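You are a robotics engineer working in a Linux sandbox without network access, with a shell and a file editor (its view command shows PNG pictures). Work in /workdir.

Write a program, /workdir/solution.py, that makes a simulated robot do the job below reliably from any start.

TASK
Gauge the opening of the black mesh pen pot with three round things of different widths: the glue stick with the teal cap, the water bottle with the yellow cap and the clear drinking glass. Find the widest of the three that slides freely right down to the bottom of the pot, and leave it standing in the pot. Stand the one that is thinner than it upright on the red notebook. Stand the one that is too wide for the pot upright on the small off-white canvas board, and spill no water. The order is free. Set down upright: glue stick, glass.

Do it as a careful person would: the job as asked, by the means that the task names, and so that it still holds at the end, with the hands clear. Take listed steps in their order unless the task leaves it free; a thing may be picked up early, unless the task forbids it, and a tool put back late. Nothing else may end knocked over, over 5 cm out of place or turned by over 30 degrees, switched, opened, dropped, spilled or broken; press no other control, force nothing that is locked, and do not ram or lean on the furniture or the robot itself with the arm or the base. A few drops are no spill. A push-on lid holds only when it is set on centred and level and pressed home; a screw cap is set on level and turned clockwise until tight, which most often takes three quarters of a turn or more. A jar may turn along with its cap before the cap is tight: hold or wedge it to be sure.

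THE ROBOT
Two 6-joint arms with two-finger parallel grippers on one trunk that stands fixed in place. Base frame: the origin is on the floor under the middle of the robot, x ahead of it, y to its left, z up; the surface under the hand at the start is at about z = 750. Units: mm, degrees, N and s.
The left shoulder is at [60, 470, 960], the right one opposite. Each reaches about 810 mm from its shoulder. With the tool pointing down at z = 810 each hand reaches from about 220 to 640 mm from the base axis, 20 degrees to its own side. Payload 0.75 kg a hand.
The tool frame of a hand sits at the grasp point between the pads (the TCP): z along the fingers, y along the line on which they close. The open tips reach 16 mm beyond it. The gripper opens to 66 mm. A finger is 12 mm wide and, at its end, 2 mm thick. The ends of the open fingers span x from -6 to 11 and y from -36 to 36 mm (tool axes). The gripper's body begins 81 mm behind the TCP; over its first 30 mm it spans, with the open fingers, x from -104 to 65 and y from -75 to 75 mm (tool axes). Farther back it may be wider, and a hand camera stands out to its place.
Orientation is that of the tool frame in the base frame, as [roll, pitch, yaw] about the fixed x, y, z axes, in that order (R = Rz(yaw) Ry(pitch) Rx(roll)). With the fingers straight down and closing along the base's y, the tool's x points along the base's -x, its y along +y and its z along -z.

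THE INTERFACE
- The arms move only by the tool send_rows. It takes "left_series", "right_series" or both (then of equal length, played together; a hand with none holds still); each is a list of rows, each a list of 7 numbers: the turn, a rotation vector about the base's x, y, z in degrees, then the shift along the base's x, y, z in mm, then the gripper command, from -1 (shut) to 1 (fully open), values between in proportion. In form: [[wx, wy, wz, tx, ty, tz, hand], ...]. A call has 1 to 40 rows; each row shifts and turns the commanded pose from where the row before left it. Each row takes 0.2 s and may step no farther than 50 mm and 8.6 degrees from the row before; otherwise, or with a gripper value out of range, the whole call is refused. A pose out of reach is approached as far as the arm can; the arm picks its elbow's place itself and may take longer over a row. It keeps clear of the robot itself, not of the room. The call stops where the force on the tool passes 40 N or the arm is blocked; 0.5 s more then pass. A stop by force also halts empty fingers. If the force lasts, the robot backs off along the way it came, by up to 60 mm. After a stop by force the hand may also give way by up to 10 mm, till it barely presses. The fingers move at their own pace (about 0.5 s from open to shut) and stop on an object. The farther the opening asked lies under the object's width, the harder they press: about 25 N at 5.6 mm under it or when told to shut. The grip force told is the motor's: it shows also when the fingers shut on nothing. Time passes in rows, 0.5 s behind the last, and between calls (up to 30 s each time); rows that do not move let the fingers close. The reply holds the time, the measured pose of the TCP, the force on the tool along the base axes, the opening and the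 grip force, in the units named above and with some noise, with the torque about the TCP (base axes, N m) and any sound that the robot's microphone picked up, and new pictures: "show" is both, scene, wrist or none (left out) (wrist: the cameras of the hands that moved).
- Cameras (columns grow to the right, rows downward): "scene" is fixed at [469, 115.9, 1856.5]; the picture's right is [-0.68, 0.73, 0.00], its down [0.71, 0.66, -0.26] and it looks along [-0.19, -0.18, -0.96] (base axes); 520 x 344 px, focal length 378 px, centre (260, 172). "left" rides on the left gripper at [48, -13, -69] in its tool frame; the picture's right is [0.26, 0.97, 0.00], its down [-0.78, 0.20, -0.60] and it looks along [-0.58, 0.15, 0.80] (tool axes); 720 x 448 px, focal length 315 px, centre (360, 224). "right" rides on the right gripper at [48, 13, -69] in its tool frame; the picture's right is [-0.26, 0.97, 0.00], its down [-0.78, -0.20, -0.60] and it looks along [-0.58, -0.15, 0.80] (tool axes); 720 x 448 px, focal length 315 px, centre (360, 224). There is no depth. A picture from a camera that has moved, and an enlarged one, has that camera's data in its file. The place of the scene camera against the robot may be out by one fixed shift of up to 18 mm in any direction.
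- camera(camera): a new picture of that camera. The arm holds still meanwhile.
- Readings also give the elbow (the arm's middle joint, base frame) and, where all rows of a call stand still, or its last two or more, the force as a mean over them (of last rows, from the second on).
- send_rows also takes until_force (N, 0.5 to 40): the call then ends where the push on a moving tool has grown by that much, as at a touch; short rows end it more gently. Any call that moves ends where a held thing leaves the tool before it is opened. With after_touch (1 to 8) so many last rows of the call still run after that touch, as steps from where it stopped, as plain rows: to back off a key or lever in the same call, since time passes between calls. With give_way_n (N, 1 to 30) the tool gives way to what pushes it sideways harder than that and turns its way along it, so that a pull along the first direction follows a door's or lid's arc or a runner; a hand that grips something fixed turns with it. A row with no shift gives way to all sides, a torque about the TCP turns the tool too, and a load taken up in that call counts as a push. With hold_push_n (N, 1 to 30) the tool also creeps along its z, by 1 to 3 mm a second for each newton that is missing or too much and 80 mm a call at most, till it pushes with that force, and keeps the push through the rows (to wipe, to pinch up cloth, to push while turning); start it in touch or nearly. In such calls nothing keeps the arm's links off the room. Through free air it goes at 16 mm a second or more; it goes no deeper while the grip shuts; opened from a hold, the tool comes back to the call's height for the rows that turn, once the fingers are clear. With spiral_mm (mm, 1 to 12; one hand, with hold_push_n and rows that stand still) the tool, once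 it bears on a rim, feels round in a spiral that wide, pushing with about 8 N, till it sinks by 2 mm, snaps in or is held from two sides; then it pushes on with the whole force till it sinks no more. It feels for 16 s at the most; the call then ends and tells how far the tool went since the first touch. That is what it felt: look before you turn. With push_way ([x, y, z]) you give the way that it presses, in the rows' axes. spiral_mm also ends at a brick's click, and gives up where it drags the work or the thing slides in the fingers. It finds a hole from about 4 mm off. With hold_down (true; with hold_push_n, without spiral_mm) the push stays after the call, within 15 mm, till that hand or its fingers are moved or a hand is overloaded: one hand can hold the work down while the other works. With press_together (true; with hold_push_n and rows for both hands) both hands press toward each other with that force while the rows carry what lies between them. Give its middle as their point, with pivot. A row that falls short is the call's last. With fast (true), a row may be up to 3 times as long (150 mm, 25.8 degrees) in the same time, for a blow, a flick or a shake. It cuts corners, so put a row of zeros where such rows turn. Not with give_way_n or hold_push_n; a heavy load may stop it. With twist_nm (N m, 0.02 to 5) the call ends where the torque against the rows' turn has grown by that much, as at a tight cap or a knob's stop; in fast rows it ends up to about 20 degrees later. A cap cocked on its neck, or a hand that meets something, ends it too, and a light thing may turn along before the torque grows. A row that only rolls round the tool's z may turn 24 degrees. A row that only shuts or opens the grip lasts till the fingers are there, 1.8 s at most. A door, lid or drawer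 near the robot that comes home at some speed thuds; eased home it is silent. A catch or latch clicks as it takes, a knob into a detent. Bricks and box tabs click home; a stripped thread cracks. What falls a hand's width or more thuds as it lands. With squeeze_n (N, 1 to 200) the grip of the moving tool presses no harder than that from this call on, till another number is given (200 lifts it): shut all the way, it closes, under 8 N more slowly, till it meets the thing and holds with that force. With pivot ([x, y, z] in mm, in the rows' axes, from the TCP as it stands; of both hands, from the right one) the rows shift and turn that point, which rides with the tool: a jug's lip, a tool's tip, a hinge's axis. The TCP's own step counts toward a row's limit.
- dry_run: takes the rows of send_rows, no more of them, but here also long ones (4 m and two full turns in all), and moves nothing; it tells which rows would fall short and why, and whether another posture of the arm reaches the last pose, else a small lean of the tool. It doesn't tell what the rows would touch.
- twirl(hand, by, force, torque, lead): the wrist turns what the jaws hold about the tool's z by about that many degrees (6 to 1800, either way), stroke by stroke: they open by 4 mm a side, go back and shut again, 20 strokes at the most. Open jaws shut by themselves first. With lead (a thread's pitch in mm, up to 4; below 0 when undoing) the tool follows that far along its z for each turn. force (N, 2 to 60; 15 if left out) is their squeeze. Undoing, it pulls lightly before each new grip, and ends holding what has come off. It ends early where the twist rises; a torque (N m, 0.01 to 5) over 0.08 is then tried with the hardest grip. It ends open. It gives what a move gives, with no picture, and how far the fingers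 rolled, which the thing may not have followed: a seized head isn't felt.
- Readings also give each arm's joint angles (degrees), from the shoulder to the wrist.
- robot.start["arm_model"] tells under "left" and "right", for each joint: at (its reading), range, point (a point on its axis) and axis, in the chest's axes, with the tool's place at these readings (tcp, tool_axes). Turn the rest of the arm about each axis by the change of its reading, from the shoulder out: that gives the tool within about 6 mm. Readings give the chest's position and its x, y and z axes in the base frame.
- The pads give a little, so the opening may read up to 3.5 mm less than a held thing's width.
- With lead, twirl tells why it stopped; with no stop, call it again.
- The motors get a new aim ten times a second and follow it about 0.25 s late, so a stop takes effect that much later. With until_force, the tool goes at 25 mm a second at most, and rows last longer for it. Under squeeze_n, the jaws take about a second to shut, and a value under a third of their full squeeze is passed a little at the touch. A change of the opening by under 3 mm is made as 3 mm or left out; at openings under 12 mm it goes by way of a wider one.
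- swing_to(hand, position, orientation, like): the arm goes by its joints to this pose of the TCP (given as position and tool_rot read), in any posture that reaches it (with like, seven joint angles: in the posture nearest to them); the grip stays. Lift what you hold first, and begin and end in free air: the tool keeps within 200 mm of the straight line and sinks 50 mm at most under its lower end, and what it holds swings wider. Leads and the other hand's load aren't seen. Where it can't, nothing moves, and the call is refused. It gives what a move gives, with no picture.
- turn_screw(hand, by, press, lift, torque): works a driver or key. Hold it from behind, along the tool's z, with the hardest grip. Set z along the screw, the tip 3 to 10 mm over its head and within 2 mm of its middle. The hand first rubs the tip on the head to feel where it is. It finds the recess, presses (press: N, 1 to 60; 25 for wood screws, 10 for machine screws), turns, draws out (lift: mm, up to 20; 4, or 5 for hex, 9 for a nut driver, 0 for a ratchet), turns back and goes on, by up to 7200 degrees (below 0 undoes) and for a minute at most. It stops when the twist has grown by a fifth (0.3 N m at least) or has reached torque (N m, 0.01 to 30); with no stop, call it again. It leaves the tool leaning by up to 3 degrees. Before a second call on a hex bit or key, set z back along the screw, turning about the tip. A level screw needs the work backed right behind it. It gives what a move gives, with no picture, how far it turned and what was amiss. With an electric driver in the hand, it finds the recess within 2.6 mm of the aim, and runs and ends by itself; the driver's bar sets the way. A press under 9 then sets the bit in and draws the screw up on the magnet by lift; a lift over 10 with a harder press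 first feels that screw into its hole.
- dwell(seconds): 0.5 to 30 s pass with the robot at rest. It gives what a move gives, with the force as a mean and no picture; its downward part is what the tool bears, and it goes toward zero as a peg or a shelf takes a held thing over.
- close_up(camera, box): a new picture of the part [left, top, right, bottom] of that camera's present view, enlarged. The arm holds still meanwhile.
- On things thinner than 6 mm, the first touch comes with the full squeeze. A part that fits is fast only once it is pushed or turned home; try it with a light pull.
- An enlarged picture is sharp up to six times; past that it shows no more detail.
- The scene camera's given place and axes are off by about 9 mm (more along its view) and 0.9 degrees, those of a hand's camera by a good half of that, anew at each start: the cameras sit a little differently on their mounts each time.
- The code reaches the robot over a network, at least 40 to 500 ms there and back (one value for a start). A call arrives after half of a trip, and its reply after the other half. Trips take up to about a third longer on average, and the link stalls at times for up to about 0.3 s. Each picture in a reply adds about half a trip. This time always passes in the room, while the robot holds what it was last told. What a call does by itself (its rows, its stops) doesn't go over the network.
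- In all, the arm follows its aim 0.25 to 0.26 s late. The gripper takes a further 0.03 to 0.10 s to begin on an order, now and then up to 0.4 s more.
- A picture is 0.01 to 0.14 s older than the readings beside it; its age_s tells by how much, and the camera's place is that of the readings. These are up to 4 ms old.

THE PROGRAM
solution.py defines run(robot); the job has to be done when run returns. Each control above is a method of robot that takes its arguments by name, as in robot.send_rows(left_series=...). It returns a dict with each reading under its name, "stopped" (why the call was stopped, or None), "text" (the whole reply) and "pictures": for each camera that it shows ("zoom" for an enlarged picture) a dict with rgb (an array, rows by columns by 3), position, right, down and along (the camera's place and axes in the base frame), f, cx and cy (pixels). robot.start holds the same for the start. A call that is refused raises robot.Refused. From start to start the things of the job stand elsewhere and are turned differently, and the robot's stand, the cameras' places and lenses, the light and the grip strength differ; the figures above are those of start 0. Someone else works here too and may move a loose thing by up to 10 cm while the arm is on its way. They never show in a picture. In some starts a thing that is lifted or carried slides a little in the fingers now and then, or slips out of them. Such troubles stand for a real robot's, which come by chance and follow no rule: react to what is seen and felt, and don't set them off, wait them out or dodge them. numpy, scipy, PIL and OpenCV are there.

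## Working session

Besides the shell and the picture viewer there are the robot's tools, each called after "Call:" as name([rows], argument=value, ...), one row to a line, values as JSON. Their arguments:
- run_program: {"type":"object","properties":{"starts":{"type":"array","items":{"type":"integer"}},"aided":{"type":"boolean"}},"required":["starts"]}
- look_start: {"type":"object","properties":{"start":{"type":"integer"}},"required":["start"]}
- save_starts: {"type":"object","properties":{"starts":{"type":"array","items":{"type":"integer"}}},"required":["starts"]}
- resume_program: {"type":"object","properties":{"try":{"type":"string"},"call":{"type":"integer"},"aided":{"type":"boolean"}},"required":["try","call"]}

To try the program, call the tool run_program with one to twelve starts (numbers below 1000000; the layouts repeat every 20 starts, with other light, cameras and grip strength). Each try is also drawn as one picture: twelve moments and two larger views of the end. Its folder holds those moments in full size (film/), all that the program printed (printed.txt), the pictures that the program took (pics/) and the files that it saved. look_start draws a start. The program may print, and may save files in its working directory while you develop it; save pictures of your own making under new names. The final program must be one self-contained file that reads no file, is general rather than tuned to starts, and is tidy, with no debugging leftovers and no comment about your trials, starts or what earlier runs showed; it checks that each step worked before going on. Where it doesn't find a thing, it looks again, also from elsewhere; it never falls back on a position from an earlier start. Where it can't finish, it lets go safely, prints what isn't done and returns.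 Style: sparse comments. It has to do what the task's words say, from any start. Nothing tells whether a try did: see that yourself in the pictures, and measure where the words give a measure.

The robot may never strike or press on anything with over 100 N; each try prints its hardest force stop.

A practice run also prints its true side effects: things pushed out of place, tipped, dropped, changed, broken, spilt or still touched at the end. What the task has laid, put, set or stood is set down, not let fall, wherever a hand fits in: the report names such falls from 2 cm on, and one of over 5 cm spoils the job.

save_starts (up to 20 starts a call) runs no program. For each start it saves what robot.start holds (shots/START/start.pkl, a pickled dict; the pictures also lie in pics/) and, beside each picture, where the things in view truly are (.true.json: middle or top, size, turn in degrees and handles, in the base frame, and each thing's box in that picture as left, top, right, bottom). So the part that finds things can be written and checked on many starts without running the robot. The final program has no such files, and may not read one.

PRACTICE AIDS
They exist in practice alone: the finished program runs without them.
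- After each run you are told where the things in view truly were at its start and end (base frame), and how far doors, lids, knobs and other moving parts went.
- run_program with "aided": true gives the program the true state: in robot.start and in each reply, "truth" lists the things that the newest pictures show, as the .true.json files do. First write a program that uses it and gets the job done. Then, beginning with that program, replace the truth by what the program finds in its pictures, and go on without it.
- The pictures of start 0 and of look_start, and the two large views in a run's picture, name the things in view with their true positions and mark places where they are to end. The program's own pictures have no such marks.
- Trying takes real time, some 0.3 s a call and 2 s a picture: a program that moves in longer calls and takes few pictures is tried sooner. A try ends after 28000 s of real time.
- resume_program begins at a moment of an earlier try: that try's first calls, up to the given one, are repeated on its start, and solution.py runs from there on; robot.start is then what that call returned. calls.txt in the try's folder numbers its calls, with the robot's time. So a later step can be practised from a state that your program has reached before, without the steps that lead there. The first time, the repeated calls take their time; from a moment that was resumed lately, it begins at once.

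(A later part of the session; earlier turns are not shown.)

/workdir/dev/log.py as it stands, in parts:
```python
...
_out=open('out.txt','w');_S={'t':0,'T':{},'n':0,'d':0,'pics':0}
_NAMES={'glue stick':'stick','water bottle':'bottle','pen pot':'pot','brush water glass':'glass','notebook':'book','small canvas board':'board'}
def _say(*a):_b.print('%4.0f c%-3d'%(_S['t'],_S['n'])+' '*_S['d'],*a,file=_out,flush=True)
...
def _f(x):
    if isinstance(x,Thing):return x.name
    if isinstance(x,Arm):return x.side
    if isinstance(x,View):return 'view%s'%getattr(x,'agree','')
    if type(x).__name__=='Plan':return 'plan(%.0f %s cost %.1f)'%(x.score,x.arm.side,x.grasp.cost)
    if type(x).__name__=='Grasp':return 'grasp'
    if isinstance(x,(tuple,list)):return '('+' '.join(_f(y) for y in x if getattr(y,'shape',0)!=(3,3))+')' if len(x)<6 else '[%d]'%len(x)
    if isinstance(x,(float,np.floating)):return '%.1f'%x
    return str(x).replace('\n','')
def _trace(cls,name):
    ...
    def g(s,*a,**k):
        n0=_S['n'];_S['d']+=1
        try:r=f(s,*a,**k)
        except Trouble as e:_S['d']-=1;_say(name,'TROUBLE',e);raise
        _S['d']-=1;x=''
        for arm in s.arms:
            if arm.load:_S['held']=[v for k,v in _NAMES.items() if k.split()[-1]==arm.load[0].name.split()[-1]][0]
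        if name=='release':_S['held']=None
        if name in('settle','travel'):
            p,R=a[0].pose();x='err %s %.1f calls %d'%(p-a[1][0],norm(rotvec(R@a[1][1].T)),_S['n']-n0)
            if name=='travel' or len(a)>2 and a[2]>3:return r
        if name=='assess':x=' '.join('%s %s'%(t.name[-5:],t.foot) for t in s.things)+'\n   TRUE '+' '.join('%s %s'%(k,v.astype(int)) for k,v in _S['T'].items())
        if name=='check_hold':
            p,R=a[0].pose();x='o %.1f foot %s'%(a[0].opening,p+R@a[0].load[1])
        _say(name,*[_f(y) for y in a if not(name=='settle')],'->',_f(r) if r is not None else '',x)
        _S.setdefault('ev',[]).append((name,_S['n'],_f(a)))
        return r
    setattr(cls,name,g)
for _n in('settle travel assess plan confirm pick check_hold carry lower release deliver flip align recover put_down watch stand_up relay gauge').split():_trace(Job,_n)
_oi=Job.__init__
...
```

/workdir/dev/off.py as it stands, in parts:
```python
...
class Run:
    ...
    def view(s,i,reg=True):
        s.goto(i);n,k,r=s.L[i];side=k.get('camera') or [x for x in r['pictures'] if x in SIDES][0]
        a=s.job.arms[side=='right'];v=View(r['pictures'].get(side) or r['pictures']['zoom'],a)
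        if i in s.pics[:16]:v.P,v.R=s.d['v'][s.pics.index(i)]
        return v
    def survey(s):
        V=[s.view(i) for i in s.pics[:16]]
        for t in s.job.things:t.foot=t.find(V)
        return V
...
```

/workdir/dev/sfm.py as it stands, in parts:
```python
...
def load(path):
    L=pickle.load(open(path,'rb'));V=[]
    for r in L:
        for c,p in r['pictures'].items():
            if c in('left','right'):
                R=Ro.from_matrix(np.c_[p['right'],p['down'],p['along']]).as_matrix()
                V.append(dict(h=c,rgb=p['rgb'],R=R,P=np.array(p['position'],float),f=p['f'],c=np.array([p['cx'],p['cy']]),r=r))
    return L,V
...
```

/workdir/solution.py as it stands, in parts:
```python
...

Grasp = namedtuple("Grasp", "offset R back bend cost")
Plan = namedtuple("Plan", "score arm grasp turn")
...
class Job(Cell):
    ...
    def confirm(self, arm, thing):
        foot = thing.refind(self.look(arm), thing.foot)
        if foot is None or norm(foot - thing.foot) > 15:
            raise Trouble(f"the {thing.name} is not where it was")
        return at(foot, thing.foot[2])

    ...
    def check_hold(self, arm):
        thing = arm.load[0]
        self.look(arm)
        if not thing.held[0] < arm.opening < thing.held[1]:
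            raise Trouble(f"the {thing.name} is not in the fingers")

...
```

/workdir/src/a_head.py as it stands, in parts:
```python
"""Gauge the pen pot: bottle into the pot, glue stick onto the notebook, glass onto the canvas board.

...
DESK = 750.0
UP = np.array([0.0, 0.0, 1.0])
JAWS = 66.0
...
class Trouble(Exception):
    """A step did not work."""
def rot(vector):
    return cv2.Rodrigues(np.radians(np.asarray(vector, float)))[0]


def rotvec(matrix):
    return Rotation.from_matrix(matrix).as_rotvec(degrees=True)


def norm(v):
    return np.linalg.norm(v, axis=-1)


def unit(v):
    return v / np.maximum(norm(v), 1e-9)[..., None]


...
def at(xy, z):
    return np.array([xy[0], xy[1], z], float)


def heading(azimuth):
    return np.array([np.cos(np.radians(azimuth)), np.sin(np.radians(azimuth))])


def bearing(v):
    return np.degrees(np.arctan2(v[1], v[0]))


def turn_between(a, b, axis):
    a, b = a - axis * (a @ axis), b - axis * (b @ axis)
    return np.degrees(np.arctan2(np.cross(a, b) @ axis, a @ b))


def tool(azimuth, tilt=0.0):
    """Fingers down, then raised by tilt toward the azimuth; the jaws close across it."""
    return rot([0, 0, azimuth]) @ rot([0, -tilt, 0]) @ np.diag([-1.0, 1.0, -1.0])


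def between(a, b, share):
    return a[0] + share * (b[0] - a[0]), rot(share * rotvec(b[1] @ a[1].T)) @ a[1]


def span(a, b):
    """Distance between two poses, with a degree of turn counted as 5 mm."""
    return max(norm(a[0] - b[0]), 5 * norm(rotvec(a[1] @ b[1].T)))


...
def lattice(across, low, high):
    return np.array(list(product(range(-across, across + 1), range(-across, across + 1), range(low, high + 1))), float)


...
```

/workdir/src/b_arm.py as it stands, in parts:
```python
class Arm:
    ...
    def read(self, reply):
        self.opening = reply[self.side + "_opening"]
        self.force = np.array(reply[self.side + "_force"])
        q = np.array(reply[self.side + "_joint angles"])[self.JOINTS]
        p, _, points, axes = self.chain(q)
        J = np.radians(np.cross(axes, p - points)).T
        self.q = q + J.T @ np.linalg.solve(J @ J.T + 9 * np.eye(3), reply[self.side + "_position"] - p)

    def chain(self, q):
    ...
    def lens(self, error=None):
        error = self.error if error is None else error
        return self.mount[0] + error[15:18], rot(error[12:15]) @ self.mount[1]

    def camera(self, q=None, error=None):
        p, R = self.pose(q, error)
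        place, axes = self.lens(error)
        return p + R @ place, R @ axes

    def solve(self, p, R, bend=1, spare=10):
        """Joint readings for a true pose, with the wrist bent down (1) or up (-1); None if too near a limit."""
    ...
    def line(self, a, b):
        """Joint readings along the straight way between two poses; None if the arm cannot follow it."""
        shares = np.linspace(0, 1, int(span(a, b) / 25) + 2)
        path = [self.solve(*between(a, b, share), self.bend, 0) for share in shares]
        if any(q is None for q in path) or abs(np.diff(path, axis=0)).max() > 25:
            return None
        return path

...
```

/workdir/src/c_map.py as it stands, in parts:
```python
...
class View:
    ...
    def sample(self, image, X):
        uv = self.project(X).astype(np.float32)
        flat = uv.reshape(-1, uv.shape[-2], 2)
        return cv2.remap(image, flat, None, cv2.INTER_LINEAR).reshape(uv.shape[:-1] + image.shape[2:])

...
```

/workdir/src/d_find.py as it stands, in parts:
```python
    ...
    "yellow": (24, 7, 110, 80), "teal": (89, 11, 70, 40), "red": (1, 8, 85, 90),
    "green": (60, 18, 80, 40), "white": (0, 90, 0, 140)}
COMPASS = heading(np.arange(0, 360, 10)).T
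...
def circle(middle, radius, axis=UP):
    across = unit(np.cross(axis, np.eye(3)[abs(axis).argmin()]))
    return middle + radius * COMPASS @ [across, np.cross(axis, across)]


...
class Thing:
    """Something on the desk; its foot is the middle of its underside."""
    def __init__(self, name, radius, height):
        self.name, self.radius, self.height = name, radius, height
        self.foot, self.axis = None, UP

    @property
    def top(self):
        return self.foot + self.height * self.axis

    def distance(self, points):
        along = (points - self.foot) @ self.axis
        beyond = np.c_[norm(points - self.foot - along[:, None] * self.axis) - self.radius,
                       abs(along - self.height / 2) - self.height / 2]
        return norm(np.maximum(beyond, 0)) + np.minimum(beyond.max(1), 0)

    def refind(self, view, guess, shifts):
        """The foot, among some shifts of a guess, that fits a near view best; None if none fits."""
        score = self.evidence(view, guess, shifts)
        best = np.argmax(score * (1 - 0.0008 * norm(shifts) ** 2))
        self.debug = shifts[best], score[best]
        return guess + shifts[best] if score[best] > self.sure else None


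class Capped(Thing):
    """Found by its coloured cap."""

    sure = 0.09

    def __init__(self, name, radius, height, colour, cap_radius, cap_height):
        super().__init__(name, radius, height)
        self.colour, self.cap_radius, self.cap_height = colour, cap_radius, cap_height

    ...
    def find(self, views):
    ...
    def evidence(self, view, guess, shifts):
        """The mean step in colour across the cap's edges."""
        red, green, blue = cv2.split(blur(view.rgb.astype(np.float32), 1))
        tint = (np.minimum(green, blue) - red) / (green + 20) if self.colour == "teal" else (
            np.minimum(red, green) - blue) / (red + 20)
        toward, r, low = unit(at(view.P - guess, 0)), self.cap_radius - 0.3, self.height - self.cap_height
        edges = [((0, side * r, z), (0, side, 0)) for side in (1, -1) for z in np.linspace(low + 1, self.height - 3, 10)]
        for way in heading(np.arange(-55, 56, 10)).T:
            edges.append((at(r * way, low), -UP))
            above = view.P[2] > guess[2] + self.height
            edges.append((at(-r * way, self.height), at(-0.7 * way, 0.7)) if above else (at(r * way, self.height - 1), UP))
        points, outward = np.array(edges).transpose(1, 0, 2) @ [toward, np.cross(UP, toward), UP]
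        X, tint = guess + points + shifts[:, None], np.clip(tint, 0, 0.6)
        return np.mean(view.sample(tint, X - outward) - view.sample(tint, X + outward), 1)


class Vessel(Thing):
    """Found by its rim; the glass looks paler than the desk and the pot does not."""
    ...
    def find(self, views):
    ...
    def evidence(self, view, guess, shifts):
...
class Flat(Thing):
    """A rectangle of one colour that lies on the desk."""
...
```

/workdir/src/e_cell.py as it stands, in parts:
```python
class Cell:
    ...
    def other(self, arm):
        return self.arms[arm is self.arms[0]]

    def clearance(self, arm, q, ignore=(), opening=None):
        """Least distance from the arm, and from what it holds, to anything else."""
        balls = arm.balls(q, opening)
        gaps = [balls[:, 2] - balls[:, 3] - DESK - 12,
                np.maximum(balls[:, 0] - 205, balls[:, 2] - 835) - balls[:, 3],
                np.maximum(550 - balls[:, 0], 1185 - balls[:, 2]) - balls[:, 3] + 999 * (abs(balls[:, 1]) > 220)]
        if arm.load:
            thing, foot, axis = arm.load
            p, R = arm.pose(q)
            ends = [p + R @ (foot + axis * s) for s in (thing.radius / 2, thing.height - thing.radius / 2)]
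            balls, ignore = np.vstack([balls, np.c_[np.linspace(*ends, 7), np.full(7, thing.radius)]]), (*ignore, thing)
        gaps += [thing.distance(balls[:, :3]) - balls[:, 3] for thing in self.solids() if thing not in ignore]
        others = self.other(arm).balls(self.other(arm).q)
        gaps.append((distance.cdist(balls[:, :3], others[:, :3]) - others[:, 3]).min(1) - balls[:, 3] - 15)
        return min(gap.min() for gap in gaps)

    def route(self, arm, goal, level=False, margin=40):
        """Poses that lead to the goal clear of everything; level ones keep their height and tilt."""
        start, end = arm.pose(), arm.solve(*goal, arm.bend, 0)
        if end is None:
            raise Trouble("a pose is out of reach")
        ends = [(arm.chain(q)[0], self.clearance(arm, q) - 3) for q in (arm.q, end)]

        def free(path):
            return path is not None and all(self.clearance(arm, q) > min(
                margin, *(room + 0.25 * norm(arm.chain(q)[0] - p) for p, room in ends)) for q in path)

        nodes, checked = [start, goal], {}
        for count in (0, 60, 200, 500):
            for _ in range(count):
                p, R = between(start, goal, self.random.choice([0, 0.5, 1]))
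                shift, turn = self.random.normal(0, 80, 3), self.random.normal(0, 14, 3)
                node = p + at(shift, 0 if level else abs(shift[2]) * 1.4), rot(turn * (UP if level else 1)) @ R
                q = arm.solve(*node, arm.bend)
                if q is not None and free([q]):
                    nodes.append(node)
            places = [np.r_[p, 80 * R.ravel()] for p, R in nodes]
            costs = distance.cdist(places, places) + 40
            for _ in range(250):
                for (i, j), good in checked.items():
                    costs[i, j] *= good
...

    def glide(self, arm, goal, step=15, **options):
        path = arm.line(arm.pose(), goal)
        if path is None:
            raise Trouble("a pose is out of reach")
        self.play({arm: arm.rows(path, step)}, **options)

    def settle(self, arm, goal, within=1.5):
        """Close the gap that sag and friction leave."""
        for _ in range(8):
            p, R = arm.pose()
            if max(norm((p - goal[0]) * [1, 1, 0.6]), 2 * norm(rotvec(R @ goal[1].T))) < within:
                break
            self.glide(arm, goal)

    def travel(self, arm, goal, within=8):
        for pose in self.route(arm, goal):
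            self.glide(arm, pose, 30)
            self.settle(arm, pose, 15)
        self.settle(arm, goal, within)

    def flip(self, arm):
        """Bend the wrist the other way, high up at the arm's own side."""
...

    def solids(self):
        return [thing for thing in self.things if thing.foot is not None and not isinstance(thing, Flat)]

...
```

View /workdir/v/a.png

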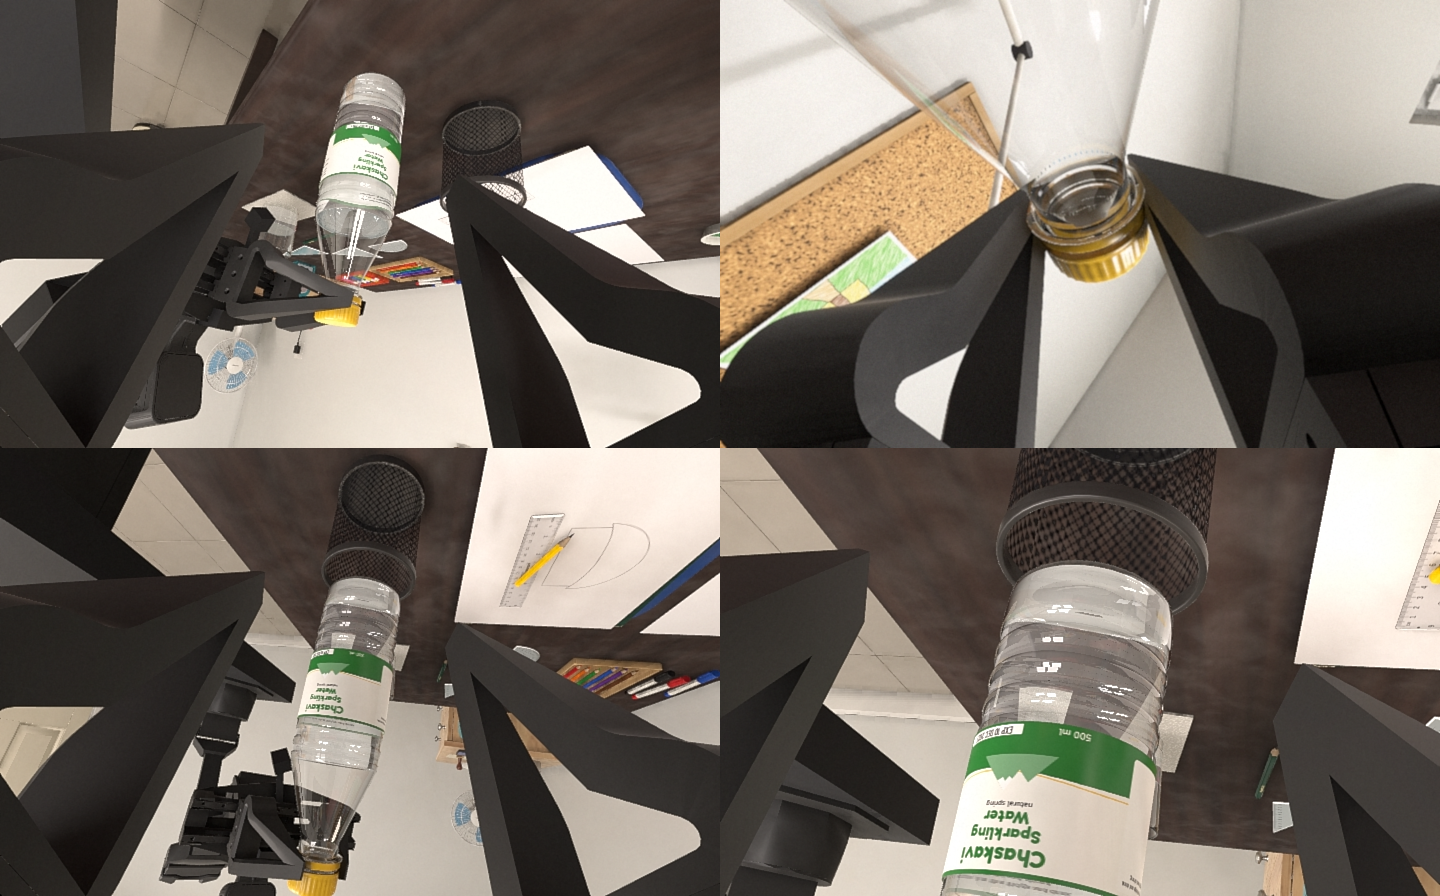

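```bash
cd /workdir && cp -r src /tmp/src_old && python3 - <<'E'
import re
p='src/e_cell.py';s=open(p).read()
a=s.index("    def clearance(");b=s.index("    def glide(")
s=s[:a]+'''    def clearance(self, arm, q, ignore=(), opening=None):
        """Least distance from the arm, and from what it holds, to anything else."""
        balls = arm.balls(q, opening)
        x, y, z, r = balls.T
        gaps = [z - r - DESK - 12, np.maximum(x - 205, z - 835) - r, np.maximum(690 - x, z - 880) - r,
                np.maximum.reduce([550 - x, abs(y) - 260, 1185 - z]) - r]
        if arm.load:
            thing, foot, axis = arm.load
            p, R = arm.pose(q)
            skin = thing.skin(p + R @ foot, R @ axis)
            balls, ignore = np.vstack([balls, np.c_[skin, np.zeros(len(skin))]]), (*ignore, thing)
        gaps += [thing.distance(balls[:, :3]) - balls[:, 3] for thing in self.solids() if thing not in ignore]
        others = self.other(arm).balls(self.other(arm).q)
        gaps.append((distance.cdist(balls[:, :3], others[:, :3]) - others[:, 3]).min(1) - balls[:, 3] - 15)
        return min(gap.min() for gap in gaps)

    def route(self, arm, goal, upright=False):
        """Poses that lead to the goal clear of everything; upright ones keep their tilt and stay low if they can."""
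        if arm.solve(*goal, arm.bend, 0) is None:
            raise Trouble("a pose is out of reach")
        tries = ((40, 0, 0), (40, 80, 110), (25, 200, 110), (10, 400, 110))
        if upright:
            tries = ((20, 0, 0), (20, 80, 0), (10, 0, 0), (10, 200, 0), (10, 400, 110))
        for margin, count, rise in tries:
            nodes = [arm.pose(), goal]
            for _ in range(count):
                p, R = between(*nodes[:2], self.random.choice([0, 0.5, 1]))
                shift, turn = self.random.normal(size=(2, 3))
                p = p + at(shift * (45 if upright else 80), abs(shift[2]) * rise)
                nodes.append((p, rot(14 * turn * (UP if upright else 1)) @ R))
            way = self.connect(arm, nodes, margin)
            if way:
                return way
        raise Trouble("there is no free way")

    def connect(self, arm, nodes, margin):
        """The shortest free way from the first pose to the second by way of the others."""
        joints = [arm.q] + [arm.solve(*node, arm.bend, 10 if i else 0) for i, node in enumerate(nodes[1:])]
        ends = [(arm.chain(q)[0], self.clearance(arm, q) - 3) for q in joints[:2]]

        def free(q):
            near = min(room + margin / 160 * norm(arm.chain(q)[0] - p) for p, room in ends)
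            return self.clearance(arm, q) > min(margin, near)

        nodes = [node for node, q in zip(nodes, joints) if q is not None and free(q)]
        places = [np.r_[p, 80 * R.ravel()] for p, R in nodes]
        costs, checked = distance.cdist(places, places) + 40, set()
        for _ in range(200):
            before, way = csgraph.dijkstra(costs, indices=1, return_predecessors=True)[1], [0]
            while way[-1] > 1 or len(way) == 1:
                way.append(before[way[-1]])
            if way[-1] < 0:
                break
            for i, j in set(zip(way, way[1:])) - checked:
                path = arm.line(nodes[i], nodes[j])
                if path is None or not all(map(free, path)):
                    costs[i, j] = costs[j, i] = 0
                    break
                checked.add((i, j))
            else:
                return [nodes[i] for i in way[1:]]
        return None

'''+s[b:]
open(p,'w').write(s)

p='src/d_find.py';s=open(p).read()
a=s.index("    def refind(");b=s.index("class Capped")
s=s[:a]+'''    def skin(self, foot, axis):
        return np.vstack([circle(foot + s * axis, self.radius, axis)[::3] for s in np.linspace(0, self.height, 5)])

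    def refind(self, views, guess, shifts):
        """The foot, among some shifts of a guess, that fits near views best; None if none fits."""
        score = np.mean([self.evidence(view, guess, shifts) for view in views], 0)
        best = np.argmax(score * (1 - 0.0004 * norm(shifts) ** 2))
        self.debug = shifts[best], score[best]
        return guess + shifts[best] if score[best] > self.sure else None


def edge_step(view, image, guess, shifts, edges):
    """The mean drop of an image across some edges, given in axes that face the camera."""
    toward = unit(at(view.P - guess, 0))
    points, outward = np.array(edges).transpose(1, 0, 2) @ [toward, np.cross(UP, toward), UP]
    X = guess + points + shifts[:, None]
    return np.mean(view.sample(image, X - outward) - view.sample(image, X + outward), 1)


'''+s[b:]
s=s.replace('''        toward, r, low = unit(at(view.P - guess, 0)), self.cap_radius - 0.3, self.height - self.cap_height
''','''        r, low = self.cap_radius - 0.3, self.height - self.cap_height
''')
s=s.replace('''        points, outward = np.array(edges).transpose(1, 0, 2) @ [toward, np.cross(UP, toward), UP]
        X, tint = guess + points + shifts[:, None], np.clip(tint, 0, 0.6)
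        return np.mean(view.sample(tint, X - outward) - view.sample(tint, X + outward), 1)
''','''        return edge_step(view, np.clip(tint, 0, 0.6), guess, shifts, edges)
''')
s=s.replace('''    "green": (60, 18, 80, 40), "white"''','''    "white"''')
open(p,'w').write(s)
E
cat > src/f_job.py <<'E'
Grasp = namedtuple("Grasp", "offset R back bend cost")
Plan = namedtuple("Plan", "score thing seat arm grasp turn")


class Stick(Capped):
    opening, held, lift, leeway = 60, (19, 28), 34, 22

    def grasps(self, ahead):
        for turn, tilt in product(range(-88, 89, 22), (0, 20, 40, 55)):
            yield Grasp(72 * UP, tool(ahead + turn, tilt), 75 * UP, 1, abs(turn) / 20 + tilt / 10)


class Bottle(Capped):
    opening, held, lift, leeway = JAWS, (23, 38), 24, 19

    def grasps(self, ahead):
        for turn, tilt in product((0, -20, 20), (90, 97, 104)):
            yield Grasp(200 * UP, tool(ahead + turn, tilt), at(-75 * heading(ahead + turn), 10), -1,
                        abs(turn) / 4 + (tilt - 90) / 4)

    def base(self, views, guess):
        """The foot of the hanging bottle, from the pale outline of its lower end."""
        edges = [((0, side * self.radius, z), (0, 1.5 * side, 0)) for side in (1, -1) for z in range(8, 26, 2)]
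        edges += [(at(30 * way, 2), at(way, -1)) for way in heading(np.arange(-60, 61, 15)).T]
        shifts = lattice(12, -18, 6)
        score = np.mean([edge_step(view, view.shade, guess, shifts, edges) for view in views], 0)
        self.debug = shifts[score.argmax()], score.max()
        return guess + shifts[score.argmax()] if score.max() > 0.2 else None


class Glass(Vessel):
    opening, held, lift, leeway = 36, (1.5, 8), 26, 20

    def grasps(self, ahead):
        for turn, side, tilt in product(range(-90, 91, 15), (90, -90), (0, 15, 30)):
            R = tool(ahead + turn, tilt) @ rot([3.5 * np.sign(side), 0, 0])
            wall = at((self.radius - 3.5) * heading(ahead + turn + side), self.height - 19)
            yield Grasp(wall - 3 * R[:, 0], R, 72 * UP, 1, abs(turn) / 20 + tilt / 2)


class Job(Cell):
    def __init__(self, robot):
        self.stick = Stick("glue stick", 12.5, 95, "teal", 12.3, 34)
        self.bottle = Bottle("water bottle", 32, 216, "yellow", 16, 19)
        self.glass = Glass("glass", 40, 92, True)
        self.pot = Vessel("pen pot", 40, 98, False)
        self.notebook = Flat("notebook", (155, 210), 13, "red")
        self.board = Flat("canvas board", (150, 100), 3, "white")
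        super().__init__(robot, [self.stick, self.bottle, self.glass, self.pot, self.notebook, self.board])
        self.targets = {self.stick: self.notebook, self.glass: self.board, self.bottle: self.pot}
        self.plan = self.gripped = None

    def park(self, arm):
        if arm.bend < 0:
            self.flip(arm)
        self.travel(arm, (at((300, 400 * arm.sign), 1090), tool(0)), 30)

    def clear_hands(self):
        if self.plan:
            arm = self.plan.arm
            if arm.load:
                self.put_down(arm)
            self.withdraw(arm)
            self.plan = None
        for arm in sorted(self.arms, key=lambda arm: -arm.bend):
            if self.map:
                self.park(arm)
            if arm.grip < 1:
                self.jaws(arm, JAWS)

    def withdraw(self, arm):
        p, R = arm.pose()
        for z in np.arange(1060, p[2], -25):
            if arm.line((p, R), (at(p, z), R)) and arm.solve(at(p, z), R, arm.bend, 5) is not None:
                self.glide(arm, (at(p, z), R), 20)
                break

    def assess(self):
        views = self.survey()
        for thing in self.things:
            thing.foot = thing.find(views)
        if self.pot.foot is None and self.bottle.foot is not None:
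            self.pot.foot = self.pot.refind(views, at(self.bottle.foot, DESK), lattice(8, 0, 0))

    def seat(self, target):
        return target.foot + 4 * UP if target is self.pot else target.top

    def done(self, thing):
        target = self.targets[thing]
        if thing.foot is None or target.foot is None:
            return False
        gap = thing.foot - self.seat(target)
        return abs(gap[2]) < 7 and norm(gap[:2]) < (12 if target is self.pot else target.radius - thing.radius * 0.75)

    def room(self, arm, thing, poses, bend):
        joints = [arm.solve(*pose, bend) for pose in poses]
        if any(q is None for q in joints):
            return -np.inf
        return min(35, *(self.clearance(arm, q, [thing], thing.opening) for q in joints))

    def plans(self, thing, seat):
        """Arms and grasps that take a thing to a seat, with the turn on the way."""
        for arm in self.arms:
            ahead = bearing(thing.foot - arm.shoulder)
            sweep = bearing(seat - arm.shoulder) - ahead
            far = max(norm(x - arm.shoulder) for x in (thing.foot, seat))
            for grasp in thing.grasps(ahead):
                p = thing.foot + grasp.offset
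                room = self.room(arm, thing, [(p + share * grasp.back, grasp.R) for share in (0, 0.5, 1)], grasp.bend)
                for extra in (0, 25, -25) if room > 6 else ():
                    turn = rot(UP * (sweep + extra))
                    p, rise = seat + turn @ grasp.offset, UP * (130 if thing is self.bottle else 40)
                    poses = [(p + shift, turn @ grasp.R) for shift in (0, rise, turn @ grasp.back)]
                    least = min(room, self.room(arm, thing, poses, grasp.bend))
                    if least > 6:
                        yield Plan(least - grasp.cost - abs(extra) / 8 - far / 50, thing, seat, arm, grasp, turn)
                    if least == room:
                        break

    def choose(self, things):
        plans = [plan for thing in things if thing.foot is not None and self.targets[thing].foot is not None
                 for plan in self.plans(thing, self.seat(self.targets[thing]))]
        if not plans:
            raise Trouble("nothing that is left can be found and reached")
        return max(plans, key=lambda plan: plan.score - 8 * (plan.thing is self.bottle))

    def confirm(self, arm, thing):
        foot = thing.refind([self.look(arm)], thing.foot, lattice(14, -3, 3))
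        if foot is None:
            raise Trouble(f"the {thing.name} is not where it was")
        return at(foot, thing.foot[2])

    def pick(self, thing, arm, grasp):
        if arm.bend != grasp.bend:
            self.flip(arm)
        self.jaws(arm, thing.opening)
        self.travel(arm, (thing.foot + grasp.offset + grasp.back, grasp.R), 4)
        for share in (0.6, 0):
            thing.foot = self.confirm(arm, thing)
            goal = thing.foot + grasp.offset + share * grasp.back, grasp.R
            self.glide(arm, goal, 10)
        self.settle(arm, goal)
        self.jaws(arm, 0)
        p, R = arm.pose()
        arm.load = thing, R.T @ (thing.foot - p), R.T @ UP
        self.gripped = thing.refind([self.look(arm)], thing.foot, lattice(7, -3, 3))
        if self.gripped is None or not self.has_hold(arm):
            raise Trouble(f"the {thing.name} is not in the fingers")
        arm.load = thing, R.T @ (at(self.gripped, thing.foot[2]) - p), R.T @ UP
        self.gripped = R.T @ (self.gripped - p), arm.load[1]

    def has_hold(self, arm):
        low, high = arm.load[0].held
        return low < arm.opening < high

    def check_hold(self, arm):
        """Follow how far the load has slid down in the fingers."""
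        thing, _, axis = arm.load
        p, R = arm.pose()
        seen, true = self.gripped
        foot = thing.refind([self.look(arm)], p + R @ seen, lattice(1, -32, 2))
        if not self.has_hold(arm):
            raise Trouble(f"the {thing.name} has slipped out")
        if foot is not None:
            slid = (p + R @ seen - foot)[2]
            arm.load = thing, true - axis * slid * (slid > 4), axis
            if slid > thing.leeway:
                raise Trouble(f"the {thing.name} has slid too far")

    def holding(self, arm, foot, R):
        return foot - R @ arm.load[1], R

    def hanging(self, arm):
        p, R = arm.pose()
        return p + R @ arm.load[1]

    def hoist(self, arm, z):
        """Bring the foot of the load to a height."""
        start, R = self.hanging(arm), arm.pose()[1]
        for _ in range(8):
            rise = z - self.hanging(arm)[2]
            if rise < 5:
                break
            self.glide(arm, self.holding(arm, at(start, z - max(rise - 60, 0)), R), 8)
            self.check_hold(arm)

    def carry(self, arm, foot, R):
        for _ in range(30):
            self.hoist(arm, foot[2])
            goal = self.holding(arm, foot, R)
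            start, way = arm.pose(), self.route(arm, goal, True)
            grip = arm.load[1]
            legs = [between(a, b, share) for a, b in zip([start] + way, way)
                    for share in np.linspace(0, 1, int(span(a, b) / 70) + 2)[1:]]
            for pose in legs:
                self.glide(arm, pose, 10)
                self.check_hold(arm)
                if norm(arm.load[1] - grip) > 5:
                    break
            else:
                self.settle(arm, goal, 3)
                return
        raise Trouble("the load keeps sliding")

    def lower(self, arm, seat):
        """Go down until the load bears on something; returns the height left above the seat."""
        goal, R = self.holding(arm, seat, arm.pose()[1])
        pressed = 0
        for _ in range(40):
            before = arm.pose()[0][2]
            step = np.clip((before - goal[2]) / 3, 4, 10)
            self.glide(arm, (at(goal, before - step), R), 6)
            sunk = before - arm.pose()[0][2]
            pressed = pressed + step - sunk if sunk < 0.45 * step else 0
            if pressed > 7 or before - sunk < goal[2] - 14:
                break
        return arm.pose()[0][2] - goal[2]

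    def release(self, arm):
        thing, grasp = arm.load[0], self.plan.grasp
        p, R = arm.pose()
        self.jaws(arm, thing.opening)
        thing.foot, arm.load = self.hanging(arm), None
        self.glide(arm, (p + R @ grasp.R.T @ grasp.back, R), 10)

    def put_down(self, arm):
        thing = arm.load[0]
        if self.has_hold(arm):
            foot = self.hanging(arm)
            self.lower(arm, at(foot, DESK))
        self.release(arm)

    def watch(self, arm, point, ignore):
        """Two views of a point from well apart."""
        spots = sorted(self.vantages(arm, point, (35, 45, 55), 270, ignore), key=lambda spot: spot[0])
        views = []
        for _, pose in sorted(spots[:1] + spots[1:][-1:], key=lambda spot: span(spot[1], arm.pose())):
            self.travel(arm, pose, 30)
            views.append(self.look(arm))
        if not views:
            raise Trouble("there is no place to watch from")
        return views

    def align(self, arm):
        """Centre the hanging bottle over the pot, as the other hand sees them."""
        pot, R = self.pot, arm.pose()[1]
        views = self.watch(self.other(arm), pot.top + 30 * UP, [self.bottle, pot])
        middle, base = pot.refind(views, pot.foot, lattice(14, 0, 0)), self.bottle.base(views, self.hanging(arm))
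        if middle is None or base is None:
            raise Trouble("the bottle is not over the pot")
        pot.foot = middle
        self.settle(arm, (arm.pose()[0] + at(middle - base, 0), R), 1.2)
        return middle - base

    def insert(self, arm, R):
        for _ in range(3):
            self.carry(arm, self.pot.top + 22 * UP, R)
            self.align(arm)
            self.check_hold(arm)
            if self.lower(arm, at(self.hanging(arm), self.seat(self.pot)[2])) < 20:
                return
        raise Trouble("the bottle does not slide into the pot")

    def deliver(self, plan):
        self.plan, thing, arm, R = plan, plan.thing, plan.arm, plan.turn @ plan.grasp.R
        self.pick(thing, arm, plan.grasp)
        if thing is self.bottle:
            self.insert(arm, R)
        else:
            self.carry(arm, at(plan.seat, DESK + thing.lift), R)
            self.lower(arm, plan.seat)
        self.release(arm)

    def work(self):
        left = list(self.targets)
        for _ in range(8):
            try:
                self.clear_hands()
                self.assess()
                left = [thing for thing in self.targets if not self.done(thing)]
                if not left:
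                    return
                self.deliver(self.choose(left))
            except (Trouble, self.robot.Refused) as trouble:
                print("Looking again:", trouble)
        self.clear_hands()
        print("Not done:", ", ".join(thing.name for thing in left))


def run(robot):
    Job(robot).work()


E
cat > dev/sim.py <<'E'
# kinematic dry run of the planner over the layouts, with random displacements
exec(open('/workdir/dev/off.py').read())
import json
N={'glue stick':'stick','water bottle':'bottle','pen pot':'pot','brush water glass':'glass','notebook':'notebook','small canvas board':'board'}
def layout(s):
    T={}
    for c in ['scene','left','right']:
        for t in json.load(open(f'/workdir/shots/{s}/pics/000_{c}.true.json'))['things']:
            if t['name'] in N:T[N[t['name']]]=at(t['centre'],750)
    return T
class Rb(Fake):
    class Refused(Exception):pass
class Sim(Job):
    def __init__(s,st,T):
        super().__init__(Rb(st));s.log=[];s.map=True;s.least=99;s.hi=0
        for k,v in T.items():getattr(s,k).foot=v.copy()
        for a in s.arms:a.q=a.solve(at((300,400*a.sign),1090),tool(0))
    def assess(s):pass
    def glide(s,arm,goal,step=15,**k):
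        path=arm.line(arm.pose(),goal)
        if path is None:raise Trouble('glide out of reach '+sys._getframe(1).f_code.co_name)
        ig=[s.plan.thing,s.pot] if s.plan and s.plan.thing is s.bottle and arm is s.plan.arm else [s.plan.thing] if s.plan and arm is s.plan.arm else []
        s.least=min(s.least,min(s.clearance(arm,q,ig) for q in path));arm.q=path[-1]
        if arm.load and arm.load[0] is not s.bottle:s.hi=max(s.hi,s.hanging(arm)[2]-750)
    def call(s,c,**k):
        assert c=='swing_to';s.arms[k['hand']=='right'].q=np.delete(k['like'],2)
    def jaws(s,arm,o,**k):arm.grip=2*o/JAWS-1;arm.opening=o if o else sum(s.plan.thing.held)/2
    def look(s,arm):return None
    def lower(s,arm,seat):s.glide(arm,s.holding(arm,seat,arm.pose()[1]));return 0
    def deliver(s,p):s.log.append('%s/%s%.0f'%(p.thing.name[-5:],p.arm.side[0],p.score));super().deliver(p)
    def vantages(s,*a,**k):
        r=super().vantages(*a,**k);s.log.append('V%d'%(max(x[0] for x in r)-min(x[0] for x in r)) if r else 'V-');return r
Thing.refind=lambda s,v,g,sh:g
Bottle.base=lambda s,v,g:g
if __name__=='__main__':
    mode=sys.argv[1];rng=np.random.default_rng(int(sys.argv[2]))
    for n in range(int(sys.argv[3]),int(sys.argv[4])):
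        T=layout(n%20);tag=''
        if mode=='move':
            k=rng.choice(list(T))
            while True:
                p=T[k]+at(heading(rng.uniform(0,360))*rng.uniform(50,100),0);r=dict(stick=13,bottle=32,pot=40,glass=40,notebook=100,board=70)
                if 270<p[0]<600 and all(norm(p-T[o])>r[k]+r[o]+12 for o in T if o!=k):break
            T[k]=p;tag='%s%s'%(k,p[:2].astype(int))
        j=Sim(pickle.load(open(f'/workdir/shots/{n%20}/start.pkl','rb')),T);t0=time.time()
        def print(*a):j.log.append('['+' '.join(map(str,a[1:] if a[0].startswith('Look') else a))+']')
        try:j.work()
        except Trouble as e:j.log.append('CRASH %s'%e)
        L=[x for i,x in enumerate(j.log) if x not in j.log[:i]]
        if mode!='move' or any('[' in x for x in L) or j.least<4 or j.hi>50:sys.stdout.write('%d %s %s least %.0f hi %.0f %.0fs\n'%(n,tag,' '.join(L),j.least,j.hi,time.time()-t0));sys.stdout.flush()
E
export OMP_NUM_THREADS=1 OPENBLAS_NUM_THREADS=1; (python3 dev/sim.py plain 0 0 10 > /tmp/a.txt 2>&1 & python3 dev/sim.py plain 0 10 20 > /tmp/b.txt 2>&1; wait); cat /tmp/a.txt /tmp/b.txt
```

```text
0  glass/r23 stick/l20 ottle/r23 V40 least 27 hi 34 2s
1  glass/r24 stick/l24 ottle/l22 V- [there is no place to watch from] least 11 hi 34 3s
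2  stick/l22 glass/r18 ottle/l21 V20 least 25 hi 34 2s
3  glass/r25 stick/l24 ottle/l22 V0 least 32 hi 34 2s
4  glass/r25 stick/l24 ottle/l22 V0 least 41 hi 34 3s
5  stick/l23 glass/r19 ottle/r22 V20 least 20 hi 34 3s
6  stick/l27 ottle/l22 V0 glass/r21 least 11 hi 34 3s
7  glass/r23 stick/l19 ottle/r23 V40 least 37 hi 34 2s
8  glass/r18 ottle/l23 V20 stick/l13 [there is no free way] least 25 hi 34 40s
9  glass/r27 ottle/l23 V0 stick/l-15 least 6 hi 34 2s
10  stick/l24 ottle/r24 V80 glass/r27 least 35 hi 34 3s
11  glass/r26 stick/l21 ottle/l23 V- [there is no place to watch from] least 34 hi 34 3s
12  stick/l25 glass/r22 ottle/r23 V40 least 35 hi 34 2s
13  stick/l25 glass/r19 ottle/r21 V20 least 20 hi 34 7s
14  glass/r23 stick/l22 ottle/r21 V20 least 3 hi 34 4s
15  glass/r24 stick/l21 ottle/r21 V60 least 34 hi 34 2s
16  glass/r26 stick/l19 ottle/r22 V40 least 35 hi 34 2s
17  stick/l21 glass/r20 ottle/l21 V- [there is no place to watch from] least 39 hi 34 3s
18  glass/r25 stick/l23 ottle/r22 V100 least 29 hi 34 2s
19  stick/l25 glass/r25 ottle/r22 V40 least 28 hi 34 3s
```

```bash
cd /workdir && python3 - <<'E'
p='src/e_cell.py';s=open(p).read()
a=s.index("    def vantages(");b=s.index("    def solids(")
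s=s[:a]+'''    def vantage(self, arm, point, azimuth, ignore):
        """A free pose from which the hand's camera sees a point along some azimuth; None if there is none."""
        place, axes = arm.lens()
        ray = axes @ unit(np.array([0, -0.2, 1]))
        others = self.other(arm).balls(self.other(arm).q)
        for reach, elevation in product((280, 330, 390, 460), (35, 45, 27)):
            R = tool(azimuth, 90 - elevation - np.degrees(np.arctan2(-ray[0], ray[2])))
            R = rot(UP * turn_between(R @ ray, at(heading(azimuth), 0), UP)) @ R
            pose = point - reach * R @ ray - R @ place, R
            q, sight = arm.solve(*pose), np.linspace(point, point - reach * R @ ray, 15)
            gaps = [thing.distance(sight) for thing in self.solids() if thing not in ignore]
            gaps.append(distance.cdist(sight, others[:, :3]) - others[:, 3])
            if q is not None and self.clearance(arm, q) > 30 and min(map(np.min, gaps)) > 35:
                return pose
        return None

    def watch(self, arm, point, ignore):
        """Two views of a point from well apart."""
        ahead = bearing(point - arm.shoulder)
        spots = {turn: self.vantage(arm, point, ahead + turn, ignore) for turn in range(-75, 76, 15)}
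        turns = [turn for turn in spots if spots[turn]]
        if not turns:
            raise Trouble("there is no place to watch from")
        pair = min(product(turns, turns), key=lambda ab: abs(ab[0] - ab[1] - 65) + abs(sum(ab)) / 8)
        views = []
        for pose in sorted((spots[turn] for turn in pair), key=lambda pose: span(pose, arm.pose())):
            self.travel(arm, pose, 30)
            views.append(self.look(arm))
        self.debug = pair, [norm(spots[t][0]-point) for t in pair]
        return views

'''+s[b:]
open(p,'w').write(s)
p='src/f_job.py';s=open(p).read()
a=s.index("    def watch(");b=s.index("    def align(")
s=s[:a]+s[b:]
s=s.replace("key=lambda plan: plan.score - 8 * (plan.thing is self.bottle))","key=lambda plan: plan.score - 22 * (plan.thing is self.bottle))")
open(p,'w').write(s)
p='dev/sim.py';s=open(p).read()
a=s.index("    def vantages(");b=s.index("Thing.refind")
s=s[:a]+'''    def watch(s,*a,**k):
        r=super().watch(*a,**k);p,d=s.debug;s.log.append('V%d:%d,%d'%(p[0]-p[1],*d));return r
'''+s[b:]
open(p,'w').write(s)
E
export OMP_NUM_THREADS=1 OPENBLAS_NUM_THREADS=1; (python3 dev/sim.py plain 0 0 10 > /tmp/a.txt 2>&1 & python3 dev/sim.py plain 0 10 20 > /tmp/b.txt 2>&1; wait); cat /tmp/a.txt /tmp/b.txt
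```

```text
0  glass/r23 stick/l20 ottle/r23 V60:196,196 least 27 hi 34 2s
1  glass/r24 stick/l24 ottle/l22 V60:196,246 least 11 hi 34 3s
2  stick/l22 glass/r18 ottle/l21 V60:196,196 least 25 hi 34 2s
3  glass/r25 stick/l24 ottle/l22 V60:246,246 least 32 hi 34 2s
4  glass/r25 stick/l24 ottle/l22 V60:196,246 least 41 hi 34 3s
5  stick/l23 glass/r19 ottle/r22 V60:246,196 least 20 hi 34 3s
6  stick/l27 ottle/l22 V60:195,195 glass/r21 least 11 hi 34 4s
7  glass/r23 stick/l19 ottle/r23 V60:196,196 least 40 hi 34 2s
8  glass/r18 ottle/l23 V60:196,196 stick/l13 [there is no free way] least 25 hi 34 39s
9  glass/r27 stick/l3 ottle/l23 V60:196,196 least 16 hi 34 3s
10  stick/l24 glass/r6 ottle/r24 V60:196,196 least 18 hi 34 2s
11  glass/r26 stick/l21 ottle/l23 V60:245,196 least 32 hi 34 3s
12  stick/l25 glass/r22 ottle/r23 V60:196,196 least 38 hi 34 2s
13  stick/l25 glass/r19 ottle/r21 V60:246,196 least 20 hi 34 7s
14  glass/r23 stick/l22 ottle/r21 V60:245,195 least 3 hi 34 4s
15  glass/r24 stick/l21 ottle/r21 V60:196,196 least 34 hi 34 2s
16  glass/r26 stick/l19 ottle/r22 V60:196,196 least 35 hi 34 2s
17  stick/l21 glass/r20 ottle/l21 V60:196,245 least 21 hi 34 3s
18  glass/r25 stick/l23 ottle/r22 V60:196,196 least 34 hi 34 2s
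19  stick/l25 glass/r25 ottle/r22 V60:196,196 least 28 hi 34 4s
```

```bash
cd /workdir && cat > /tmp/q.py <<'E'
__name__='x'
exec(open('/workdir/dev/sim.py').read())
for n,k in ((8,'stick'),(9,'stick'),(10,'glass'),(6,'glass'),(14,'stick'),(13,'stick')):
    j=Sim(pickle.load(open(f'/workdir/shots/{n%20}/start.pkl','rb')),layout(n));t=getattr(j,k)
    P=sorted(j.plans(t,j.seat(j.targets[t])),key=lambda p:-p.score)
    print(n,k,len(P))
    for p in P[:6]:
        R=p.grasp.R;print('  %.0f %s cost %.1f az %.0f tilt %.0f turn %.0f'%(p.score,p.arm.side,p.grasp.cost,bearing(-R[:,0]),np.degrees(np.arccos(-R[2,2])),rotvec(p.turn)[2]))
E
python3 /tmp/q.py
```

```text
8 stick 0
9 stick 8
  3 left cost 1.1 az -17 tilt 0 turn 16
  3 left cost 3.3 az 27 tilt 0 turn 16
  2 left cost 2.2 az 5 tilt 0 turn 16
  1 left cost 0.0 az -39 tilt 0 turn 16
  -4 left cost 6.4 az -127 tilt 20 turn 16
  -6 left cost 8.4 az -127 tilt 40 turn 16
10 glass 23
  6 right cost 4.5 az 136 tilt 4 turn -36
  6 right cost 0.0 az 46 tilt 4 turn -11
  4 right cost 0.8 az 31 tilt 4 turn -36
  1 right cost 0.8 az 61 tilt 4 turn -36
  1 right cost 1.5 az 76 tilt 4 turn -36
  0 right cost 0.0 az 46 tilt 4 turn -36
6 glass 0
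14 stick 48
  22 left cost 2.0 az -53 tilt 20 turn 29
  21 left cost 3.1 az -75 tilt 20 turn 29
  21 left cost 3.1 az -31 tilt 20 turn 29
  20 left cost 4.2 az -97 tilt 20 turn 29
  20 left cost 4.2 az -9 tilt 20 turn 29
  19 left cost 5.3 az 13 tilt 20 turn 29
13 stick 35
  25 left cost 0.0 az -47 tilt 0 turn 25
  24 left cost 1.1 az -69 tilt 0 turn 25
  24 left cost 1.1 az -25 tilt 0 turn 25
  23 left cost 2.2 az -3 tilt 0 turn 25
  22 left cost 3.1 az -69 tilt 20 turn 25
  22 left cost 3.1 az -25 tilt 20 turn 25
```

```bash
cd /workdir && python3 - <<'E'
p='src/d_find.py';s=open(p).read()
s=s.replace('''        self.foot, self.axis = None, UP

''','''        self.foot, self.axis = None, UP
        self.cylinders = [(radius, height)]

''')
a=s.index("    def distance(");b=s.index("    def skin(")
s=s[:a]+'''    def distance(self, points):
        along = (points - self.foot) @ self.axis
        across = norm(points - self.foot - along[:, None] * self.axis)
        beyond = np.array([np.c_[across - r, abs(along - h / 2) - h / 2] for r, h in self.cylinders])
        return (norm(np.maximum(beyond, 0)) + np.minimum(beyond.max(-1), 0)).min(0)

'''+s[b:]
open(p,'w').write(s)
p='src/f_job.py';s=open(p).read()
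s=s.replace('''product(range(-88, 89, 22), (0, 20, 40, 55)):
            yield Grasp(72 * UP, tool(ahead + turn, tilt), 75 * UP, 1, abs(turn) / 20 + tilt / 10)''','''product(range(-120, 121, 15), (-20, 0, 20, 40, 55)):
            yield Grasp(73 * UP, tool(ahead + turn, tilt), 75 * UP, 1, abs(turn) / 20 + abs(tilt) / 10)''')
s=s.replace('''    def grasps(self, ahead):
        for turn, tilt in product((0, -20, 20), (90''','''    def __init__(self):
        super().__init__("water bottle", 32, 216, "yellow", 16, 19)
        self.cylinders = [(32, 158), (27, 178), (19, 216)]

    def grasps(self, ahead):
        for turn, tilt in product((0, -20, 20), (90''')
s=s.replace('Bottle("water bottle", 32, 216, "yellow", 16, 19)\n        self.glass','Bottle()\n        self.glass')
s=s.replace("product(range(-90, 91, 15), (90, -90), (0, 15, 30))","product(range(-120, 121, 15), (90, -90), (-15, 0, 15, 30))").replace("abs(turn) / 20 + tilt / 2)","abs(turn) / 20 + abs(tilt) / 2)")
s=s.replace("for extra in (0, 25, -25) if","for extra in (0, 30, -30, 60, -60) if")
open(p,'w').write(s)
p='src/e_cell.py';s=open(p).read()
s=s.replace('''        tries = ((40, 0, 0), (40, 80, 110), (25, 200, 110), (10, 400, 110))
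        if upright:
            tries = ((20, 0, 0), (20, 80, 0), (10, 0, 0), (10, 200, 0), (10, 400, 110))
        for margin, count, rise in tries:''','''        tries = ((40, 0, 0, 0), (40, 80, 80, 110), (25, 200, 80, 110), (10, 400, 80, 110))
        if upright:
            tries = ((20, 0, 0, 0), (20, 80, 40, 0), (10, 100, 40, 0), (10, 300, 70, 0), (10, 400, 60, 200))
        for margin, count, width, rise in tries:''')
s=s.replace('''                shift, turn = self.random.normal(size=(2, 3))
                p = p + at(shift * (45 if upright else 80), abs(shift[2]) * rise)
                nodes.append((p, rot(14 * turn * (UP if upright else 1)) @ R))''','''                shift, turn = self.random.normal(size=(2, 3))
                nodes.append((p + at(shift * width, abs(shift[2]) * rise), rot(turn * (25 * UP if upright else 14)) @ R))''')
s=s.replace("between(*nodes[:2], self.random.choice([0, 0.5, 1]))","between(*nodes[:2], np.clip(self.random.uniform(-0.4, 1.4), 0, 1))")
open(p,'w').write(s)
E
python3 /tmp/q.py | head -30
export OMP_NUM_THREADS=1 OPENBLAS_NUM_THREADS=1; (python3 dev/sim.py plain 0 0 10 > /tmp/a.txt 2>&1 & python3 dev/sim.py plain 0 10 20 > /tmp/b.txt 2>&1; wait); cat /tmp/a.txt /tmp/b.txt
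```

```text
8 stick 11
  3 left cost 5.0 az 7 tilt 20 turn 33
  1 left cost 5.8 az 22 tilt 20 turn 33
  0 left cost 6.5 az 37 tilt 20 turn 33
  -1 left cost 7.2 az 52 tilt 20 turn 33
  -1 left cost 8.0 az 67 tilt 20 turn 33
  -6 left cost 4.2 az -98 tilt 20 turn 33
9 stick 14
  5 left cost 3.0 az 21 tilt 0 turn 16
  4 left cost 0.8 az -24 tilt 0 turn 16
  3 left cost 1.5 az -9 tilt 0 turn 16
  3 left cost 2.2 az 6 tilt 0 turn 16
  1 left cost 0.0 az -39 tilt 0 turn 16
  0 left cost 5.2 az -144 tilt 0 turn 16
10 glass 56
  11 right cost 6.0 az 166 tilt 4 turn -36
  9 right cost 5.2 az 151 tilt 4 turn -36
  8 right cost 13.5 az 166 tilt 15 turn -6
  8 right cost 0.8 az 31 tilt 4 turn -36
  7 right cost 13.5 az 166 tilt 15 turn -36
  6 right cost 4.5 az 136 tilt 4 turn -36
6 glass 10
  -6 right cost 5.2 az 171 tilt 4 turn -32
  -8 right cost 4.5 az 156 tilt 4 turn -32
  -8 right cost 13.5 az -174 tilt 15 turn -32
  -10 right cost 6.0 az -174 tilt 4 turn -32
  -10 right cost 6.0 az -174 tilt 4 turn -32
  -12 right cost 12.8 az 171 tilt 15 turn -2
14 stick 139
  22 left cost 2.0 az -53 tilt 20 turn 29
0  glass/r23 stick/l20 ottle/r23 V60:196,196 least 27 hi 34 2s
1  glass/r24 stick/l24 ottle/l22 V60:196,246 least 11 hi 34 4s
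2  stick/l22 glass/r21 ottle/l21 V60:196,196 least 25 hi 34 3s
3  glass/r25 stick/l24 ottle/l22 V60:246,246 least 33 hi 34 3s
4  glass/r25 stick/l24 ottle/l22 V60:196,246 least 42 hi 34 3s
5  stick/l23 glass/r21 ottle/r22 V60:246,196 least 22 hi 34 4s
6  stick/l27 ottle/l22 V60:195,195 glass/r21 least 11 hi 34 4s
7  glass/r23 stick/l20 ottle/r23 V60:196,196 least 40 hi 34 3s
8  glass/r20 stick/l3 ottle/l23 V60:196,196 least 19 hi 34 3s
9  glass/r27 stick/l5 ottle/l23 V60:196,196 least 20 hi 34 4s
10  stick/l24 glass/r11 ottle/r24 V60:196,196 least 25 hi 34 3s
11  glass/r26 stick/l20 ottle/l23 V60:245,196 least 27 hi 34 4s
12  stick/l25 glass/r22 ottle/r23 V60:196,196 least 38 hi 34 4s
13  stick/l25 glass/r19 ottle/r21 V60:246,196 least 20 hi 34 5s
14  glass/r24 stick/l22 ottle/r21 V60:245,195 least 3 hi 34 5s
15  glass/r24 stick/l21 ottle/r21 V60:196,196 least 37 hi 34 2s
16  glass/r26 stick/l19 ottle/r22 V60:196,196 least 36 hi 34 3s
17  stick/l21 glass/r20 ottle/l21 V60:245,245 least 31 hi 34 4s
18  glass/r25 stick/l23 ottle/r22 V60:196,196 least 34 hi 34 3s
19  stick/l25 glass/r25 ottle/r22 V60:196,196 least 28 hi 34 5s
```

```bash
cd /workdir && python3 - <<'E'
p='dev/sim.py';s=open(p).read()
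s=s.replace("s.least=min(s.least,min(s.clearance(arm,q,ig) for q in path));arm.q=path[-1]","c=min(s.clearance(arm,q,ig) for q in path);arm.q=path[-1]\n        if c<s.least:s.least=c;s.where=sys._getframe(1).f_code.co_name+'/'+sys._getframe(2).f_code.co_name+'/'+(s.plan.thing.name if s.plan else '')")
s=s.replace("least %.0f hi","least %.0f %s hi").replace("j.least,j.hi","j.least,j.where,j.hi")
open(p,'w').write(s)
p='dev/log.py';s=open(p).read()
s=s.replace("plan(%.0f %s cost %.1f)'%(x.score,x.arm.side,x.grasp.cost)","plan(%s %.0f %s cost %.1f)'%(x.thing.name,x.score,x.arm.side,x.grasp.cost)")
s=s.replace("x='o %.1f foot %s'%(a[0].opening,p+R@a[0].load[1])","x='o %.1f foot %s %s%.2f'%(a[0].opening,p+R@a[0].load[1],*a[0].load[0].debug)\n        if name in('confirm','pick'):x='%s%.2f'%[t for t in a if isinstance(t,Thing)][0].debug\n        if name=='align':x='pot %s%.2f base %s%.2f'%(*s.pot.debug,*s.bottle.debug)")
s=s.replace("assess plan confirm","assess choose confirm")
open(p,'w').write(s)
E
for n in 1 6 14; do python3 dev/sim.py plain 0 $n $((n+1)); done; cat src/*.py dev/log.py > solution.py
```

```text
1  glass/r24 stick/l24 ottle/l22 V60:196,246 least 11 travel/park/ hi 34 4s
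6  stick/l27 ottle/l22 V60:195,195 glass/r21 least 11 travel/park/ hi 34 4s
14  glass/r24 stick/l22 ottle/r21 V60:245,195 least 3 withdraw/clear_hands/glue stick hi 34 5s
```

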